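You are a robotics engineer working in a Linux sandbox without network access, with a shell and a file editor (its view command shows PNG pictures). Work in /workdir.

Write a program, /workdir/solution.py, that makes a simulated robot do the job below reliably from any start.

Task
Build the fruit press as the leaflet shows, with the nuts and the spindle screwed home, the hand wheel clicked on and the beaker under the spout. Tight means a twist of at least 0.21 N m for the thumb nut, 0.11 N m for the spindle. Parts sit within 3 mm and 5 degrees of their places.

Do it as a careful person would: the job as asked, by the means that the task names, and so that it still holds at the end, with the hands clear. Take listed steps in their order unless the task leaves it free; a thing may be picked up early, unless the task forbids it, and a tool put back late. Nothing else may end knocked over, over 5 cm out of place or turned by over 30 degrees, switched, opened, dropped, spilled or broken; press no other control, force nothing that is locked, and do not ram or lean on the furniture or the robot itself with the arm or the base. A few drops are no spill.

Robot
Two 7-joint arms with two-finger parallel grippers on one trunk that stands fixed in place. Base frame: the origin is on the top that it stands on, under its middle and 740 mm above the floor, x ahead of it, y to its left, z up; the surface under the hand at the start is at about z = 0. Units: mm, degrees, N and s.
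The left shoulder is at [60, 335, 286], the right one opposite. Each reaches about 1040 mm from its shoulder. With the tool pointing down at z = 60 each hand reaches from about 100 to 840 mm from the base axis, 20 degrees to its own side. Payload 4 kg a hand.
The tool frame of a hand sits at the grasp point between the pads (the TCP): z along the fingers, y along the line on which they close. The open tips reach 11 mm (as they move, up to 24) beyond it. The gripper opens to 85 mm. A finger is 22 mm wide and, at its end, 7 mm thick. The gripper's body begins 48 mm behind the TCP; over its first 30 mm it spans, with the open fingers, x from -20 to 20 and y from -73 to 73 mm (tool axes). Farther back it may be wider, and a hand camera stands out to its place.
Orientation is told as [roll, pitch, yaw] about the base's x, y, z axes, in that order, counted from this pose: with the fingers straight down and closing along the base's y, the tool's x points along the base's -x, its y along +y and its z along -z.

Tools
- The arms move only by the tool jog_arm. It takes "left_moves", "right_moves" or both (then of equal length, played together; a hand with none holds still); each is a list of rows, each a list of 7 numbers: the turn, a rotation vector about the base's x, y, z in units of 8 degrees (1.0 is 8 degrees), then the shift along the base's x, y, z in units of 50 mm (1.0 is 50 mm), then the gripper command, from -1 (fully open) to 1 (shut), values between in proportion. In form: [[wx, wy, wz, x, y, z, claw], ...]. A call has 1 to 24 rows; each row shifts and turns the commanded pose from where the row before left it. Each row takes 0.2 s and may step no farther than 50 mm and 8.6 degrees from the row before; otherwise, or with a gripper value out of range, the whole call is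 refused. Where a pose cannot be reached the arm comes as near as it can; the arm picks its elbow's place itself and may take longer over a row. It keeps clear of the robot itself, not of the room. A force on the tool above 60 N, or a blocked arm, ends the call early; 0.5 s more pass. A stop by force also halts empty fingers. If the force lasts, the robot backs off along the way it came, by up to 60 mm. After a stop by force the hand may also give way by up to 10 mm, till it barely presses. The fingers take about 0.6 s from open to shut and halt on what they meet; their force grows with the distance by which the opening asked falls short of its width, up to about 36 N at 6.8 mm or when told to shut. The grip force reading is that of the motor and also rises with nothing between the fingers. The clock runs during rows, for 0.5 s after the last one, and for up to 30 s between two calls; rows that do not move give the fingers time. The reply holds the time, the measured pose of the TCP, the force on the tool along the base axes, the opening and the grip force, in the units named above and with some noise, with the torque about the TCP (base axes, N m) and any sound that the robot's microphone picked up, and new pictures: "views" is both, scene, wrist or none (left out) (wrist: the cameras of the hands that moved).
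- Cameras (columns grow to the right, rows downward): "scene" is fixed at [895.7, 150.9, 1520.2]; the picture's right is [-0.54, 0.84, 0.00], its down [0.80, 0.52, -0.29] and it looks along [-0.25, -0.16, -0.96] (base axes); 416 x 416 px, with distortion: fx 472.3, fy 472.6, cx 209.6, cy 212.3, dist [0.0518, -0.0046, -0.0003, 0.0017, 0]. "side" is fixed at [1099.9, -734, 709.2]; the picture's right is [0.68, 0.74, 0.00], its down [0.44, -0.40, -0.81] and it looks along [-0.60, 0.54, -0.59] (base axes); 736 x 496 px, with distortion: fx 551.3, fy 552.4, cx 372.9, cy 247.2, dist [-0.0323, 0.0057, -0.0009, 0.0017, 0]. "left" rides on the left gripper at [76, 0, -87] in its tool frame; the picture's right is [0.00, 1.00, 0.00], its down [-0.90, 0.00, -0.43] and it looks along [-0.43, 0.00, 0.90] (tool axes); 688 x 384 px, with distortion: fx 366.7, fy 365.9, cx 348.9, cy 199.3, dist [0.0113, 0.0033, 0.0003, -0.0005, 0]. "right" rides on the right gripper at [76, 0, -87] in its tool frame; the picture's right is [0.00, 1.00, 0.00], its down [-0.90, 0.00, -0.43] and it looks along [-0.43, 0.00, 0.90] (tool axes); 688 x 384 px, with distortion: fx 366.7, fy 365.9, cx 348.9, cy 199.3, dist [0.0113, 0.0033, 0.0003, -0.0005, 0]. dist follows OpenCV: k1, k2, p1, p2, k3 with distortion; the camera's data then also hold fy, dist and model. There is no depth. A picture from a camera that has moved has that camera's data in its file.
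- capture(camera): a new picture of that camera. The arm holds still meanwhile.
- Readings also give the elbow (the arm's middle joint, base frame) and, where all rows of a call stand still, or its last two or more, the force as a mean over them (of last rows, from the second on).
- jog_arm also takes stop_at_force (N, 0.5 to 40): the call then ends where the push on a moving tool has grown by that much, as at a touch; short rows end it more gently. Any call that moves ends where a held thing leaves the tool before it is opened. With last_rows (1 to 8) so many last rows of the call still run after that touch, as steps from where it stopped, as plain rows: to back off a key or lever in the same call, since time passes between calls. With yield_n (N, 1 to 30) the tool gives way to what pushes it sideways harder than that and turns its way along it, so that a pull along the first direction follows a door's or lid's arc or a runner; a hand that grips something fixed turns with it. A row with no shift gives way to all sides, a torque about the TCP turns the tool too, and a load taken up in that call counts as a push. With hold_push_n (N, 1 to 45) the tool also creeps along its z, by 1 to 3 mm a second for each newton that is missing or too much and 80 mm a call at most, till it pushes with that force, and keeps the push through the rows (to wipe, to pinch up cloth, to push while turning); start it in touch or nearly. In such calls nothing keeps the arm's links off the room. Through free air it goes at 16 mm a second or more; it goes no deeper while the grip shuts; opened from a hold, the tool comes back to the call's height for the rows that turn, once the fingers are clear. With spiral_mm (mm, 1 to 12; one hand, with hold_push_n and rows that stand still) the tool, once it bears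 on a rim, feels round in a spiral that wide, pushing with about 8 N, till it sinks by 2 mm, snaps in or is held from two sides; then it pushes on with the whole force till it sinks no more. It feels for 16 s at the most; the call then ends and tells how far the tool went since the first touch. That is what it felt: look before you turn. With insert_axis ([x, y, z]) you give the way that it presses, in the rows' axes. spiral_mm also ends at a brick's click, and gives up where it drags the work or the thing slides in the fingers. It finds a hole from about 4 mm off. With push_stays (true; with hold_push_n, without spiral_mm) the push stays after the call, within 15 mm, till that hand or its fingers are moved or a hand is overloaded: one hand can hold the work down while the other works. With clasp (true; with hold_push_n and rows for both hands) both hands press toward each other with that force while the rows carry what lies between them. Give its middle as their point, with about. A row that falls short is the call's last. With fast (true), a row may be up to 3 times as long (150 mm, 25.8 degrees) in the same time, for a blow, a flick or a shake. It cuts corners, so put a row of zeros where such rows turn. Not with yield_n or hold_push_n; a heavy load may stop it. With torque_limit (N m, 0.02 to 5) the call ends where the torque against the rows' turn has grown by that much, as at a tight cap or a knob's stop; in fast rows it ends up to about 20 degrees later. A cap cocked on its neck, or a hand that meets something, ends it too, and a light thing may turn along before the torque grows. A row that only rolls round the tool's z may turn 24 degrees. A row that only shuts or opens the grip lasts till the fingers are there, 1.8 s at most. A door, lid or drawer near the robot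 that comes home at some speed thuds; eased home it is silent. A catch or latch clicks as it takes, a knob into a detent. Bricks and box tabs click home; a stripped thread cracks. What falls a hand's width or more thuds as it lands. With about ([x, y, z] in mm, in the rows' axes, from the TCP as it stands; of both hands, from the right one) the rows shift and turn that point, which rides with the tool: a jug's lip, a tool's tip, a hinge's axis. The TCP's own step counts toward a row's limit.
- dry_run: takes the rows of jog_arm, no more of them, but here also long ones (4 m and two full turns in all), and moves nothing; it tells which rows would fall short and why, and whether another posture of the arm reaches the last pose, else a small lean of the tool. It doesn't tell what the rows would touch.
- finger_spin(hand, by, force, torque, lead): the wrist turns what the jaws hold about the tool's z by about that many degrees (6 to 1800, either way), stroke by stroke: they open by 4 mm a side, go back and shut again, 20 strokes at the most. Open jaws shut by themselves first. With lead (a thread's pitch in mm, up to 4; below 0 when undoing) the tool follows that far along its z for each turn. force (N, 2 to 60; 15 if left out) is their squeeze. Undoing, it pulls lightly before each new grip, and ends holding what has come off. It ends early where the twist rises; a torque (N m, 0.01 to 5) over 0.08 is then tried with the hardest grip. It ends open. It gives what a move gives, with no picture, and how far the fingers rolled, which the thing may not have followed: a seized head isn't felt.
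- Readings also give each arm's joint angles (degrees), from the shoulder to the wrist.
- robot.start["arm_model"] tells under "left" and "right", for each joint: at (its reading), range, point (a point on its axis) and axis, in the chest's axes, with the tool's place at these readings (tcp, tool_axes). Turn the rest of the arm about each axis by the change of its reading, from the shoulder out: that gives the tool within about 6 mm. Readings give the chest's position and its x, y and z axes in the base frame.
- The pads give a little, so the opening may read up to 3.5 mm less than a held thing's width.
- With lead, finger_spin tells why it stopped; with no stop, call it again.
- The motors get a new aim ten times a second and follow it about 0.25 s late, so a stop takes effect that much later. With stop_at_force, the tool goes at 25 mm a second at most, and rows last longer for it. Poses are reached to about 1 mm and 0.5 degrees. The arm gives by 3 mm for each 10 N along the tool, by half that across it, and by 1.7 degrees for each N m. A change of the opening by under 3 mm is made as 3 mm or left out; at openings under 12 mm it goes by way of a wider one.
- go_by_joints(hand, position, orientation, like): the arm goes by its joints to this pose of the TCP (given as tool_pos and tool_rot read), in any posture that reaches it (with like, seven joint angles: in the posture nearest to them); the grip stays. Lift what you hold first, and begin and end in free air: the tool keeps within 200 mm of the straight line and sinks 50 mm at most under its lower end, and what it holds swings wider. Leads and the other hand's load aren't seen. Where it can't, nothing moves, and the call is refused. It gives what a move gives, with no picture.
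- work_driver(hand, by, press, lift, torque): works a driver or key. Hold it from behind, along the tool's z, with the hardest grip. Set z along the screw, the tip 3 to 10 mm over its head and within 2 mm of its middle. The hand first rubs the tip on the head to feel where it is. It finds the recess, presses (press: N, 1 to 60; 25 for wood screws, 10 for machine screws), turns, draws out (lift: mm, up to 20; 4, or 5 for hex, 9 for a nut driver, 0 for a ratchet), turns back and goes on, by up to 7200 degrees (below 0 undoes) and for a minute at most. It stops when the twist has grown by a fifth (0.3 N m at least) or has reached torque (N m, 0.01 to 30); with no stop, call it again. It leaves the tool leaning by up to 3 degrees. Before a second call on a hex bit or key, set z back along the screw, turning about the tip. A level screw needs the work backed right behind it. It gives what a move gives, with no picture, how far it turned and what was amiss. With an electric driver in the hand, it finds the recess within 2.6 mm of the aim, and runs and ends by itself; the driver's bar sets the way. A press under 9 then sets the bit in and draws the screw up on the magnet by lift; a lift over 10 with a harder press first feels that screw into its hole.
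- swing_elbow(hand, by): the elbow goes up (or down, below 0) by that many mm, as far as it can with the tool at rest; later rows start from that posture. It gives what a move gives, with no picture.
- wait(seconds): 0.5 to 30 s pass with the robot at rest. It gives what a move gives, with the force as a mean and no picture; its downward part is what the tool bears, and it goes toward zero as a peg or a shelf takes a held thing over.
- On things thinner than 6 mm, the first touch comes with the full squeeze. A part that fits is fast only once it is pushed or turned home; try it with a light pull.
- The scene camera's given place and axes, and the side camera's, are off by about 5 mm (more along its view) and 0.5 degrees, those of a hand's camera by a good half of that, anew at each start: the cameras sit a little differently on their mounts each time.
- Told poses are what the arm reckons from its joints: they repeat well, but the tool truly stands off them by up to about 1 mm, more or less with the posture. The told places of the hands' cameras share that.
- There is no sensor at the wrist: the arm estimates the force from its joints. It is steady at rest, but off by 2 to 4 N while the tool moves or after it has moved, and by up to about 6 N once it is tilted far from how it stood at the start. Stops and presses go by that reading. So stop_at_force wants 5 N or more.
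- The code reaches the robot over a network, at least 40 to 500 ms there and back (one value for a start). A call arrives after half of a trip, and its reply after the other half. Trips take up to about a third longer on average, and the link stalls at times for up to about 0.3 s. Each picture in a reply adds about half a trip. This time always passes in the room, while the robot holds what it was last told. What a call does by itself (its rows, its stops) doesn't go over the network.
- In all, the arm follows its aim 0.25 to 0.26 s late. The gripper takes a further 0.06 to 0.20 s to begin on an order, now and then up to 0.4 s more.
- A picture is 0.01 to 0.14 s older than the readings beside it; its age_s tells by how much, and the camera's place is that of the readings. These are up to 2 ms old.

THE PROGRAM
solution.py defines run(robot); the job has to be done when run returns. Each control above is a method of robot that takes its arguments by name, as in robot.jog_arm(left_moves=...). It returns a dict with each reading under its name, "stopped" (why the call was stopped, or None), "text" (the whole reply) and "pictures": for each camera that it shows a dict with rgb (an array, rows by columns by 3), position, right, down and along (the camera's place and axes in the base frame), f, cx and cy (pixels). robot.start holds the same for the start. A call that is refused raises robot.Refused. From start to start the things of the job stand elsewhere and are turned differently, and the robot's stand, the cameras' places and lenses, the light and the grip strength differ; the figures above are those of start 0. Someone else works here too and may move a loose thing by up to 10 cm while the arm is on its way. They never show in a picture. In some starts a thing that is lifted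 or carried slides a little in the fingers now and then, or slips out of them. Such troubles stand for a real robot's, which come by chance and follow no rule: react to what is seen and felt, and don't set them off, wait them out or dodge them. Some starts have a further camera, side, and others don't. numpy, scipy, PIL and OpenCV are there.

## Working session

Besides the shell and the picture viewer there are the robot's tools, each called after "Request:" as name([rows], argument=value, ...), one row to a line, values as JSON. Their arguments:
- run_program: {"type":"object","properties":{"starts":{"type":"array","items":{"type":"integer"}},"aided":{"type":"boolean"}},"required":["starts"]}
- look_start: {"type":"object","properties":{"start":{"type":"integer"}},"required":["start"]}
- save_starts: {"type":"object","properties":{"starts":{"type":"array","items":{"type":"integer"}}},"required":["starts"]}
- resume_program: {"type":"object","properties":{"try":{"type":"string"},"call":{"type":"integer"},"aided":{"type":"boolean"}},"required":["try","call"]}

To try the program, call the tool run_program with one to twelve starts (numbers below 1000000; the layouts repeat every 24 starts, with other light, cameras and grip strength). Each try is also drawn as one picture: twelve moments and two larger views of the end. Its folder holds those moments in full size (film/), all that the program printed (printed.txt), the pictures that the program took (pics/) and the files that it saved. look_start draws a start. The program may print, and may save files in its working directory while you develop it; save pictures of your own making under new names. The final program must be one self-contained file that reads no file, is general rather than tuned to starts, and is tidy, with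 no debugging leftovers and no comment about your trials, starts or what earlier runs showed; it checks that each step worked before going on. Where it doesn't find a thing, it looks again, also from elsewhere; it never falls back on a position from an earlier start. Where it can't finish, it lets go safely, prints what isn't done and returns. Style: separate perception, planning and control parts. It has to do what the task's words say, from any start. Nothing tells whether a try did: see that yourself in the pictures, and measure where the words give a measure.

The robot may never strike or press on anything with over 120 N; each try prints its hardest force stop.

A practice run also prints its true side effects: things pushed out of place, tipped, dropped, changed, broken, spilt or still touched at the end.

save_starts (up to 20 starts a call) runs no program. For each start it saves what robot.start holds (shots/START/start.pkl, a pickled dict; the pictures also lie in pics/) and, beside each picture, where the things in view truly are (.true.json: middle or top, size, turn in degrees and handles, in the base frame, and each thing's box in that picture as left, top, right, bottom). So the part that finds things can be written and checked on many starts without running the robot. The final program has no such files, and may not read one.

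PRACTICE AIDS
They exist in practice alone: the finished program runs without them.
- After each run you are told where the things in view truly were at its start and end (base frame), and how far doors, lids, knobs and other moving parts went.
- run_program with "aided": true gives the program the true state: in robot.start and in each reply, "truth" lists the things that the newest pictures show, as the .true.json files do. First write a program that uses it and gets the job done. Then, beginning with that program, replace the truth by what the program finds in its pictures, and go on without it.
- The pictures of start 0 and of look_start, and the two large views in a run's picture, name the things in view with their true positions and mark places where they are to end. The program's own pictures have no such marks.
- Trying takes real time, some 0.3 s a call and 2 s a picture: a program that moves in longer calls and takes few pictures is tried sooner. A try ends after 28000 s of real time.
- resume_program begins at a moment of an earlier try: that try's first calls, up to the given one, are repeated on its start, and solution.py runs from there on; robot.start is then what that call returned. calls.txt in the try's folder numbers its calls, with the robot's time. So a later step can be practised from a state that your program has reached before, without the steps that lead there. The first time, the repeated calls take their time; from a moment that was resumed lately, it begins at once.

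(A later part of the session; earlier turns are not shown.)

```bash
cd /workdir/dev; ls; wc -l src/*.py; cat build.py; cat hooks.py
```

```text
base.py
build.py
ex1.py
ex2.py
ex3.py
ex4.py
ex5.py
ex6.py
ex7.py
fake.py
hooks.py
kin0.py
lg.sh
lib.py
lx.sh
meas.py
mont.py
src
src_v1
t1.py
t10.py
t11.py
t12.py
t13.py
t14.py
t15.py
t16.py
t17.py
t18.py
t19.py
t2.py
t20.py
t21.py
t22.py
t23.py
t3.py
t4.py
t5.py
t6.py
t7.py
t8.py
t9.py
  250 src/10_geometry.py
  190 src/20_kit.py
  571 src/30_perception.py
  195 src/40_planning.py
  165 src/50_control.py
  339 src/60_job.py
 1710 total
"""build.py [final] [stop=N] [resume=RUN:CALL] [extra.py ...]"""
import glob,sys,pickle,base64
parts=[open(f).read().rstrip('\n') for f in sorted(glob.glob('/workdir/dev/src/[0-9]*.py'))]
if 'final' not in sys.argv:
    parts.append(open('/workdir/dev/hooks.py').read())
    for a in sys.argv[1:]:
        if a.startswith('stop='): parts.append('STOP_AFTER='+a[5:])
        elif a.startswith('resume='):
            r,c=a[7:].split(':'); s=pickle.load(open(glob.glob(f'/workdir/runs/{r}*/dump.pkl')[0],'rb'))['states'][int(c)]
            parts.append('RESUME=(%s,%r)'%(c,base64.b64encode(pickle.dumps(s))))
        else: parts.append(open(a).read())
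open('/workdir/solution.py','w').write('\n\n\n'.join(parts)+'\n')
compile(open('/workdir/solution.py').read(),'s','exec')
# ---- development hooks
import pickle, base64, traceback, time as _time
np.set_printoptions(suppress=True, precision=1, linewidth=200)
RESUME = None
STOP_AFTER = 99
_log = open('log.txt', 'w'); _n = [0]; _records = []; _print = print; _truth = {}; _last = {}
def log(*a):
    _print(*a, file=_log); _log.flush()
def print(*a):
    log('##', *a)
    if str(a[0]).startswith(('Trying', 'Not', 'The')): _print(_n[0], *a)
def _note_truth(r):
    T = r.get('truth') or []
    _truth[_n[0]] = T
    for t in T:
        key = (t['name'], tuple(t['centre']), t.get('yaw'), t.get('tilt'))
        if not any(k[0] == key[0] and np.abs(np.subtract(k[1], key[1])).max() <= 1 and abs((k[3] or 0) - (key[3] or 0)) <= 1 and abs(k[2] - key[2]) <= 2 for k in _last):
            if _n[0]: log('   TRUE', t['name'], t['centre'], 'yaw', t.get('yaw'), 'tilt', t.get('tilt'))
            _last[key] = 1
_call = Link.call
def _hook_call(self, control, **kw):
    r = _call(self, control, **kw); _n[0] += 1
    side = kw.get('hand') or ('left' if 'left_moves' in kw else 'right' if 'right_moves' in kw else None)
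    opt = {k: v for k, v in kw.items() if not k.endswith('moves') and k != 'hand'}
    if side:
        rows = kw.get(side + '_moves', [])
        extra = [l for l in r['text'].splitlines() if not l.startswith(('left_', 'right_', 'time_s', 'chest', 'truth', 'stopped')) and 'joints allow' not in l]
        stop = (r['stopped'] or '').split(';')[0].replace('the force on the tool changed by as much as was asked', 'force').replace('stopped in row ', 'STOP').replace(f' ({side} hand)', '')
        log(f"{_n[0]} t{r['time_s']:.0f} {side[0]} {control[:3]}{len(rows)} {opt or ''} p{r[side+'_tool_pos']} r{r[side+'_tool_rot']} F{r[side+'_contact_force']} w{r[side+'_grip_width']} j7={r[side+'_joint angles'][6]:.0f}", stop, ' | '.join(extra)[:300])
    else: log(_n[0], control, opt)
    if r.get('pictures'): _note_truth(r)
    return r
Link.call = _hook_call
_vinit = View.__init__
def _hook_view(self, picture, *a, **k):
    _vinit(self, picture, *a, **k); self.number = _n[0]
View.__init__ = _hook_view
_names = {id(v): k for k, v in list(globals().items()) if isinstance(v, Shape)}
def _pack(t): return (t.name, _names.get(id(t.shape)), t.pose.copy())
_fit = fit
def fit(views, things, others, frame, spread, *a, **k):
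    r = _fit(views, things, others, frame, spread, *a, **k)
    d = inverse(frame) @ r.motion @ frame
    rv = Rotation.from_matrix(d[:3, :3]).as_rotvec(degrees=True)
    P = r.motion @ things[0].pose
    log(f"   fit#{len(_records)} v{views[0].number} {things[0].name}x{len(things)} sup {r.support:.2f} ext {r.extent:.0f} d{d[:3,3]} {rv} -> {P[:3,3]} {heading(P):.1f} mid{moved(P, things[0].shape.middle)}")
    _records.append(dict(views=[(v.number, v.told, v.pose, None if v.hand is None else (v.hand.pose, 2 * v.hand.shape.solids[-3].rings[0, 0, 1])) for v in views],
                         things=[_pack(t) for t in things], others=[_pack(t) for t in others], frame=frame, spread=spread, motion=r.motion.copy(), support=r.support))
    return r
_cal = calibrate
def calibrate(*a):
    r = _cal(*a)
    if r: log('   MOUNT', np.round(r[0][:3, 3], 2).tolist(), np.round(Rotation.from_matrix(r[0][:3, :3]).as_rotvec(degrees=True), 2).tolist(), np.round(r[1][:2, 3], 2).tolist())
    return r
def _state(job):
    T = job.scene.things; ix = {t: i for i, t in enumerate(T)}; c = job.carrying
    return dict(things=[(t.name, t.pose.copy(), ix.get(t.host), t.lift, t.lost) for t in T], built=[ix[t] for t in job.built], spots=list(job.spots),
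                active=job.arms.index(job.active) if job.active else None,
                arms=[(a.mount, a.asked, a.yaw, a.aim.copy(), None if a.load is None else a.load.pose.copy()) for a in job.arms],
                carrying=c and (ix[c.part], c.grasp.tool, c.grasp.point, c.grasp.width, c.grasp.spare, ix.get(c.host), dict(vars(c.seat))))
def _restore(job, s):
    T = job.scene.things
    for t, (n, p, h, l, lost) in zip(T, s['things']): t.pose, t.host, t.lift, t.lost = p, None if h is None else T[h], l, lost
    job.built = [T[i] for i in s['built']]; job.spots = s['spots']
    job.active = None if s['active'] is None else job.arms[s['active']]
    c = s['carrying']
    if c:
        g = min(KINDS[T[c[0]].name].grasps, key=lambda g: np.abs(g.tool - c[1]).sum())
        job.carrying = Transfer(0, T[c[0]], g, None if c[5] is None else T[c[5]], Seat(**{k: v for k, v in c[6].items() if k in Seat.__dataclass_fields__}))
    for a, (m, k, y, aim, load) in zip(job.arms, s['arms']):
        a.mount, a.asked, a.yaw, a.aim = m, k, y, aim
        if load is not None: a.load = job.carrying.part.at(load)
_states = {}; _job = []
def _save(): pickle.dump(dict(records=_records, states=_states, truth=_truth), open('dump.pkl', 'wb'))
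def _mark(name):
    f = getattr(Job, name)
    def g(self, *a):
        _states.setdefault(_n[0], _state(self)); _save()
        log(f'==== {name} step {len(self.built)} {getattr(a[0], "name", "") if a else ""} at call {_n[0]}')
        if name == 'install' and len(self.built) >= STOP_AFTER: raise SystemExit
        return f(self, *a)
    setattr(Job, name, g)
for _k in ('install', 'empty_hand', 'survey'): _mark(_k)
def run(robot):
    job = Job(robot); t = _time.time(); _note_truth(robot.start)
    log('wall', _time.strftime('%H:%M:%S'), 'cameras', list(robot.start.get('pictures', {})))
    if RESUME:
        _n[0] = RESUME[0]; _restore(job, pickle.loads(base64.b64decode(RESUME[1]))); Job.begin = lambda self: None
    try: job.run()
    except SystemExit: pass
    except Exception: log(traceback.format_exc()); _print(traceback.format_exc()[-300:])
    _print('built', len(job.built), 'calls', _n[0], 'real', round(_time.time() - t), 'cpu', round(_time.process_time()))
    log('wall', _time.strftime('%H:%M:%S'))
    _save()
```

```bash
cd /workdir/dev; cat src/00*.py src/10_geometry.py src/20_kit.py
```

```text
"""Builds the fruit press that the leaflet shows.

The file has six parts: geometry, the kit, perception, planning, control and the job.
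Lengths are in mm, angles in degrees and forces in N. A pose is a 4 x 4 matrix.
"""
from dataclasses import dataclass, replace
from functools import cached_property, lru_cache
from itertools import product

import cv2
import numpy as np
from scipy.ndimage import gaussian_filter
from scipy.optimize import least_squares
from scipy.spatial import ConvexHull, cKDTree
from scipy.spatial.transform import Rotation


# ======================================================================================
# Geometry
# ======================================================================================

inverse = np.linalg.inv
norm = np.linalg.norm


def shift(x=0.0, y=0.0, z=0.0):
    pose = np.eye(4)
    pose[:3, 3] = x, y, z
    return pose


def turn(x=0.0, y=0.0, z=0.0):
    """The pose that turns by a rotation vector."""
    pose = np.eye(4)
    pose[:3, :3] = Rotation.from_rotvec([x, y, z], degrees=True).as_matrix()
    return pose


def nudge(amounts):
    """The pose made of three shifts and a rotation vector."""
    return shift(*amounts[:3]) @ turn(*amounts[3:])


def moved(pose, points):
    return np.asarray(points) @ pose[:3, :3].T + pose[:3, 3]


def step_between(start, end):
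    """The shift and the rotation vector, in the outer axes, that lead from one pose to another."""
    rotation = Rotation.from_matrix(end[:3, :3] @ start[:3, :3].T)
    return end[:3, 3] - start[:3, 3], rotation.as_rotvec(degrees=True)


def blend(start, end, share):
    offset, rotation = step_between(start, end)
    pose = turn(*rotation * share) @ start
    pose[:3, 3] = start[:3, 3] + offset * share
    return pose


def bearing(vector):
    return np.degrees(np.arctan2(vector[1], vector[0]))


def heading(pose):
    return bearing(pose[:3, 0])


def angle_between(a, b):
    return np.degrees(np.arctan2(norm(np.cross(a, b)), np.dot(a, b)))


def wrapped(angle, period=360.0):
    return (angle + period / 2) % period - period / 2


def unit(vectors):
    return vectors / np.maximum(norm(vectors, axis=-1, keepdims=True), 1e-9)


def ramp(values, zero, one):
    return np.clip((values - zero) / (one - zero), 0.0, 1.0)


def disc(radius, x=0.0, y=0.0, sides=24):
    angles = (np.arange(sides) + 0.5) * 2 * np.pi / sides
    corner = radius * 3 / (2 + np.cos(np.pi / sides))
    return np.c_[x + corner * np.cos(angles), y + corner * np.sin(angles)]


def oblong(x0, x1, y0, y1):
    return np.array([[x0, y0], [x1, y0], [x1, y1], [x0, y1]], float)


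def spun(outline, angle):
    return outline @ turn(z=angle)[:2, :2].T


def along_lines(starts, ends, step, short=0.0):
    """Evenly spaced points on straight lines, with the direction and the length each stands for.

    A short line is taken for a piece of an arc and gets its middle only.
    """
    lengths = norm(ends - starts, axis=1)
    counts = np.where(lengths > max(short, step), np.round(lengths / step), 1).astype(int)
    line = np.repeat(np.arange(len(starts)), counts)
    share = np.concatenate([(np.arange(n) + 0.5) / n for n in counts])
    spans = (ends - starts)[line]
    return starts[line] + spans * share[:, None], unit(spans), (lengths / counts)[line]


class Solid:
    """A convex body lofted through (outline, height) levels, less the holes cut into it."""

    def __init__(self, material, *levels, holes=()):
        self.material = material
        self.holes = holes
        self.rings = np.array([np.c_[outline, np.full(len(outline), z)] for outline, z in levels])
        corners = self.rings.reshape(-1, 3)
        planes = np.unique(ConvexHull(corners).equations.round(5), axis=0)
        self.normals, self.offsets = planes[:, :3], planes[:, 3]
        self.middle = (corners.min(0) + corners.max(0)) / 2
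        self.radius = norm(corners - self.middle, axis=1).max()

    def distance(self, points):
        """About how far points lie outside the body; negative inside."""
        distance = (points @ self.normals.T + self.offsets).max(1)
        for hole in self.holes:
            sides = np.abs(hole.normals[:, 2]) < 0.99
            heights = hole.rings[:, 0, 2]
            within = (points[:, 2] > heights.min() - 1e-3) & (points[:, 2] < heights.max() + 1e-3)
            room = -(points @ hole.normals[sides].T + hole.offsets[sides]).max(1)
            distance = np.where(within, np.maximum(distance, room), distance)
        return distance

    def _span(self, origin, directions):
        rates = directions @ self.normals.T
        rates[np.abs(rates) < 1e-9] = 1e-9
        depths = -(self.normals @ origin + self.offsets) / rates
        entries, exits = np.where(rates < 0, depths, -np.inf), np.where(rates > 0, depths, np.inf)
        return (entries.max(1), exits.min(1),
                self.normals[entries.argmax(1)], self.normals[exits.argmin(1)])

    def cast(self, origin, directions):
        """How far along each ray the body begins (infinite for a miss), and its normal there."""
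        depth, end, normal, _ = self._span(origin, directions)
        for hole in self.holes:
            enter, leave, _, wall = hole._span(origin, directions)
            through = (enter < depth + 1e-2) & (leave > depth)
            depth = np.where(through, leave, depth)
            normal = np.where(through[:, None], -wall, normal)
        return np.where((depth < end - 1e-2) & (depth > 0), depth, np.inf), normal

    def lines(self):
        """Starts and ends of the edges of the body and of its holes."""
        starts = [self.rings.reshape(-1, 3), self.rings[:-1].reshape(-1, 3)]
        ends = [np.roll(self.rings, -1, axis=1).reshape(-1, 3), self.rings[1:].reshape(-1, 3)]
        for hole in self.holes:
            first, last = hole.lines()
            starts.append(first)
            ends.append(last)
        return np.vstack(starts), np.vstack(ends)

    def skin(self, step):
        """Points all over the surface."""
        rings = [along_lines(ring, np.roll(ring, -1, axis=0), step)[0] for ring in self.rings]
        for lower, upper in zip(self.rings, self.rings[1:]):
            count = int(np.ceil((upper[0, 2] - lower[0, 2]) / step))
            for share in np.arange(1, count) / count:
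                ring = lower + (upper - lower) * share
                rings.append(along_lines(ring, np.roll(ring, -1, axis=0), step)[0])
        for ring in self.rings[[0, -1]]:
            xs, ys = (np.arange(low + step / 2, high, step)
                      for low, high in zip(ring.min(0)[:2], ring.max(0)[:2]))
            rings.append(np.array([[x, y, ring[0, 2]] for x in xs for y in ys]).reshape(-1, 3))
        points = np.vstack(rings + [hole.skin(step) for hole in self.holes])
        return points[np.abs(self.distance(points)) < 0.01]


def prism(material, outline, bottom, top, holes=()):
    return Solid(material, (outline, bottom), (outline, top), holes=holes)


def bore(outline, bottom, top):
    return prism(None, outline, bottom, top)


class Shape:
    """The solids that make up one rigid thing."""

    def __init__(self, *solids):
        self.solids = solids

    def distance(self, points):
        return np.min([solid.distance(points) for solid in self.solids], axis=0)

    @cached_property
    def edges(self):
        starts, ends = (np.vstack(part) for part in zip(*(s.lines() for s in self.solids)))
        return along_lines(starts, ends, 2.5, 8.6)

    @cached_property
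    def skin(self):
        points = np.vstack([solid.skin(4.0) for solid in self.solids])
        return points[self.distance(points) > -0.01]

    @cached_property
    def corners(self):
        points = np.vstack([solid.rings.reshape(-1, 3) for solid in self.solids])
        return points[ConvexHull(points).vertices]

    @cached_property
    def middle(self):
        return (self.corners.min(0) + self.corners.max(0)) / 2

    @cached_property
    def radius(self):
        return norm(self.corners - self.middle, axis=1).max()


@dataclass(eq=False)
class Thing:
    name: str
    shape: Shape
    pose: np.ndarray
    host: "Thing" = None    # what it stands in, if it is not on the table
    lift: float = 30.0      # how far it has to go straight up to be free
    lost: bool = False

    @property
    def middle(self):
        return moved(self.pose, self.shape.middle)

    @property
    def skin(self):
        return moved(self.pose, self.shape.skin)

    def distance(self, points):
        return self.shape.distance(moved(inverse(self.pose), points))

    def at(self, pose):
        return replace(self, pose=pose)


def frame_of(host):
    return host.pose if host else np.eye(4)


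def carried(motion, things):
    return [thing.at(motion @ thing.pose) for thing in things]
# ======================================================================================
# The kit: the shapes of the parts and of the hand, and where the leaflet puts each part.
# A part's frame lies in the middle of its underside, z up. The base's x points to the spout.
# ======================================================================================

PLATE_TOP, SLOT_RADIUS, TENON = 90.0, 51.0, 14.0
ROD_OFFSET, ROD_TOP, STUD_TOP, BEAM_TOP = 102.0, 215.0, 246.0, 235.0
TONGUE_TOP = 12.0


def base_shape():
    slots = [bore(spun(oblong(45.3, 56.7, -12.7, 12.7), 45 * k), 88.5, 89.5) for k in range(8)]
    solids = [
        prism("enamel", oblong(-69.9, 69.9, -119.7, 119.7), 3, 8.5),
        prism("enamel", oblong(69.9, 137.8, -35.7, 35.7), 3, 8.5),
        prism("enamel", disc(78.1, sides=48), 68, 88, [bore(disc(74, sides=48), 76, 88)]),
        prism("enamel", oblong(76, 101, -11, 11), 66, 82, [bore(oblong(70, 101, -7, 7), 74, 82)]),
        prism("enamel", disc(64.2, sides=48), 74, 88.5),
        prism("steel", disc(64.2, sides=48), 88.5, 89.5, slots),
    ]
    for y in (-ROD_OFFSET, ROD_OFFSET):
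        post = oblong(-17, 17, y - 13.4, y + 13.4)
        solids += [
            Solid("enamel", (oblong(-55.5, 55.5, y - 13.4, y + 13.4), 8.5), (post, 52)),
            prism("enamel", post, 52, 87),
            prism("enamel", oblong(-14, 14, 0.8 * y - 8, 0.8 * y + 8), 60, 78),
            prism("steel", disc(7.95, 0, y), 87, ROD_TOP - 0.5),
            prism("steel", disc(3.9, 0, y, 16), ROD_TOP - 0.5, STUD_TOP - 2),
        ]
    return Shape(*solids)


def stave_shape():
    """A stave's round face looks along its x."""
    def section(radius):
        ys = np.linspace(-15.8, 15.8, 7)
        return np.vstack([np.c_[np.sqrt(radius ** 2 - ys ** 2) - SLOT_RADIUS, ys], [[-8.1, 15.8], [-8.1, -15.8]]])
    return Shape(prism("wood", oblong(-5, 5, -11.8, 11.8), 0, TENON),
                 prism("wood", section(58.9), TENON, 34), prism("wood", section(55.9), 34, 78),
                 Solid("wood", (section(52.9), 78), (section(52.9), 99.8), (section(51), 101.8)))


def hoop_shape(material, inner, outer, height):
    ring = prism(material, disc(outer, sides=48), 0, height, [bore(disc(inner, sides=48), 0, height)])
    lug = oblong(outer - 1, outer + 20.4, -5.6, 5.6)
    return Shape(ring, *(prism(material, spun(lug, angle), 0.5, 14.7) for angle in (0, 180)))


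def knob(material, radius, bottom, top, bevel, x=0.0, y=0.0, sides=24):
    """A round body with a bevelled upper rim."""
    return Solid(material, *((disc(r, x, y, sides), z) for r, z in
                             ((radius, bottom), (radius, top - bevel), (radius - bevel, top))))


def wheel_shape():
    lobes = [knob("black", 10.9, 18.8, 29, 2.4, *spun(np.array([17.9, 0]), 60 * k), 18) for k in range(6)]
    return Shape(prism("black", disc(12), 0, 18.8), knob("black", 25.4, 18.8, 29, 2.4), *lobes)


BASE = base_shape()
STAVE = stave_shape()
BLACK_HOOP = hoop_shape("black", 56.9, 61.3, 15.2)
BRASS_HOOP = hoop_shape("brass", 54.1, 58.2, 15.9)
PLUNGER = Shape(prism("wood", disc(41.7, sides=36), 0, 11.3), prism("wood", disc(13), 11.3, 96),
                knob("steel", 13.4, 96, 102, 1))
BEAM = Shape(prism("red", oblong(-15.8, 15.8, -116.7, 116.7), 0.3, 19.7,
                   [bore(disc(8.3), 0.3, 19.7)] + [bore(disc(4.4, 0, y, 16), 0.3, 19.7) for y in (-102, 102)]))
NUT = Shape(prism("brass", disc(8.5), 0, 13.6), knob("brass", 14.55, 13.6, 24, 1.6))
SPINDLE = Shape(prism("steel", disc(8), 0, 43), knob("steel", 13.85, 43, 69.2, 1.2),
                knob("steel", 5, 69.2, 83.3, 1.5, sides=16))
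WHEEL = wheel_shape()
BEAKER = Shape(Solid("brass", (disc(20.5), 0), (disc(23.7), 47.3),
                     holes=[Solid(None, (disc(19), 3), (disc(21.9), 47.3))]))
RACK = Shape(prism("pale", oblong(-45, 45, -105, 105), 0, 19,
                   [bore(oblong(x - 6, x + 6, -105, 105), 6, 19) for x in (-28, 28)]))
BLOCK = Shape(prism("pale", oblong(-30, 30, -30, 30), 0, 47.3, [bore(disc(8.5), 4.3, 47.3)]))


def tip_reach(opening):
    """How far the finger tips reach beyond the tool's frame."""
    return 24.5 - 13.5 * (opening / 85) ** 2


@lru_cache(maxsize=None)
def hand_shape(opening):
    """The gripper with its camera and wrist, in the tool's frame."""
    half, tip = opening / 2, tip_reach(opening)
    solids = [
        prism("hand", oblong(-20, 20, -42, 42), -100, -48),
        prism("hand", disc(38, sides=12), -150, -100),
        prism("hand", oblong(-55, -20, -17, 17), -120, -80),
        prism("hand", oblong(-45, 88, -50, 50), -215, -150),
        prism("hand", disc(48, sides=12), -350, -215),
        prism("camera", oblong(30, 96, -45, 45), -150, -79),
    ]
    for side in (-1, 1):
        def across(x, inner, outer):
            return oblong(-x, x, *sorted([side * inner, side * outer]))
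        knuckle = max(62.0, half + 31)
        solids += [
            Solid("hand", (across(11, half, half + 13), tip - 38), (across(11, half, half + 7), tip)),
            Solid("hand", (across(20, 12, knuckle), -66), (across(20, half + 2, half + 33), tip - 46),
                  (across(14, half + 6, half + 15), tip - 32)),
            Solid("hand", (across(20, 12, 42), -82), (across(20, 12, knuckle), -66)),
        ]
    return Shape(*solids)


FINGERS_DOWN = np.diag([1.0, -1.0, -1.0, 1.0])
CAMERA_IN_TOOL = shift(76, 0, -86) @ turn(y=-25.5) @ turn(z=90)


@dataclass(frozen=True, eq=False)
class Grasp:
    tool: np.ndarray        # the tool's pose in the part's frame
    point: tuple            # where the pads press, in the part's frame
    width: float
    spare: float            # how much wider the fingers stand before and after
    cost: float


def grasps(point, bearings, width, bite, spare, leans=(0,), cost=0.0):
    """Grasps from above with the tips reaching `bite` past a point, leaning about the closing line."""
    return [Grasp(shift(*point) @ turn(z=angle) @ turn(y=lean) @ FINGERS_DOWN @ shift(z=bite - tip_reach(width)),
                  point, width, spare, cost + abs(lean) / 15)
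            for angle, lean in product(bearings, leans)]


def both_ways(*leans):
    return (0, *leans, *(-lean for lean in leans))


@dataclass(frozen=True, eq=False)
class Kind:
    shape: Shape
    period: float           # the turn after which it looks the same; 0 if it is round
    grasps: list = ()
    look: float = 70.0      # how far above the grasp the hand looks at it
    play: tuple = (1.5, 0.4, 2.5, 0.3, 0.6, 0.0)    # how it may lie off its grasp, in the tool's axes


KINDS = {
    "base": Kind(BASE, 360),
    "rack": Kind(RACK, 360),
    "block": Kind(BLOCK, 90),
    "stave": Kind(STAVE, 360, grasps((-3, 0, 92), (90, -90), 10, 10, 10, both_ways(6, 12, 16))
                  + grasps((-3.5, 0, 91), (0, 180), 32, 9, 7, both_ways(10, 20, 30, 38), 1),
                  65, (4, 0.4, 2.5, 0.4, 4, 0.6)),
    "black hoop": Kind(BLACK_HOOP, 180, grasps((-76, 0, 10), (0,), 12, 6, 14, (-6, -12)),
                       130, (2, 0.4, 3, 0.5, 4, 0.6)),
    "brass hoop": Kind(BRASS_HOOP, 180, grasps((-73, 0, 10), (0,), 12, 6, 14, (-6, -12)),
                       130, (2, 0.4, 3, 0.5, 4, 0.6)),
    "plunger": Kind(PLUNGER, 0, grasps((0, 0, 88), (0,), 26, 10, 12, both_ways(10, 20, 30))),
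    "beam": Kind(BEAM, 180, grasps((0, 0, 12), (90,), 32, 6, 14, both_ways(8, 16, 24)),
                 150, (3, 0.4, 2.5, 0.3, 2, 0.5)),
    "nut": Kind(NUT, 0, grasps((0, 0, 18), (0,), 29.5, 12, 12)),
    "spindle": Kind(SPINDLE, 0, grasps((0, 0, 56), (0,), 28, 8, 12)),
    "wheel": Kind(WHEEL, 60, grasps((0, 0, 22), (0,), 57.5, 13, 14), 70, (1.5, 0.4, 2.5, 0.3, 0.6, 2)),
    "beaker": Kind(BEAKER, 0, grasps((4, 0, 37), (0,), 45, 10, 12, (13, 17, 21, 25))),
}


@dataclass(frozen=True, eq=False)
class Seat:
    name: str               # of the part that belongs there
    pose: np.ndarray        # in the frame of its host
    entry: float            # how far above the seat the part first meets its host
    hover: float            # and how far above it the part is checked before it goes down
    aside: float = 0.0      # from how far along the host's x it is slid in
    pitch: float = 0.0      # of its thread
    thread: float = 0.0     # the length that is screwed in
    torque: float = 0.0     # asked for at the end, in N m
    clicks: bool = False


RACK_SEATS = [Seat("stave", shift(x, y, 6), 13, 32) for x in (-28, 28) for y in (-78, -26, 26, 78)]
BLOCK_SEAT = Seat("spindle", shift(z=4.3), 43, 55)
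STEPS = [
    *(Seat("stave", turn(z=45 * k) @ shift(SLOT_RADIUS, 0, PLATE_TOP - TENON), TENON, 114)
      for k in (6, 2, 0, 4, 1, 7, 3, 5)),
    Seat("black hoop", shift(z=110), 70, 100),
    Seat("brass hoop", shift(z=154), 26, 55),
    Seat("plunger", shift(z=PLATE_TOP), 90, 115),
    Seat("beam", shift(z=ROD_TOP), 31, 65),
    *(Seat("nut", shift(0, y, BEAM_TOP), 11, 45, pitch=1.25, thread=7.5, torque=0.7)
      for y in (-ROD_OFFSET, ROD_OFFSET)),
    Seat("spindle", shift(z=BEAM_TOP - 43), 43, 75, pitch=1.5, thread=9, torque=0.4),
    Seat("wheel", shift(z=BEAM_TOP + 26) @ turn(z=30), 15, 60, clicks=True),
    Seat("beaker", shift(107, 0, TONGUE_TOP), 0, 25, aside=24),
]cat: 'src/00*.py': No such file or directory
```

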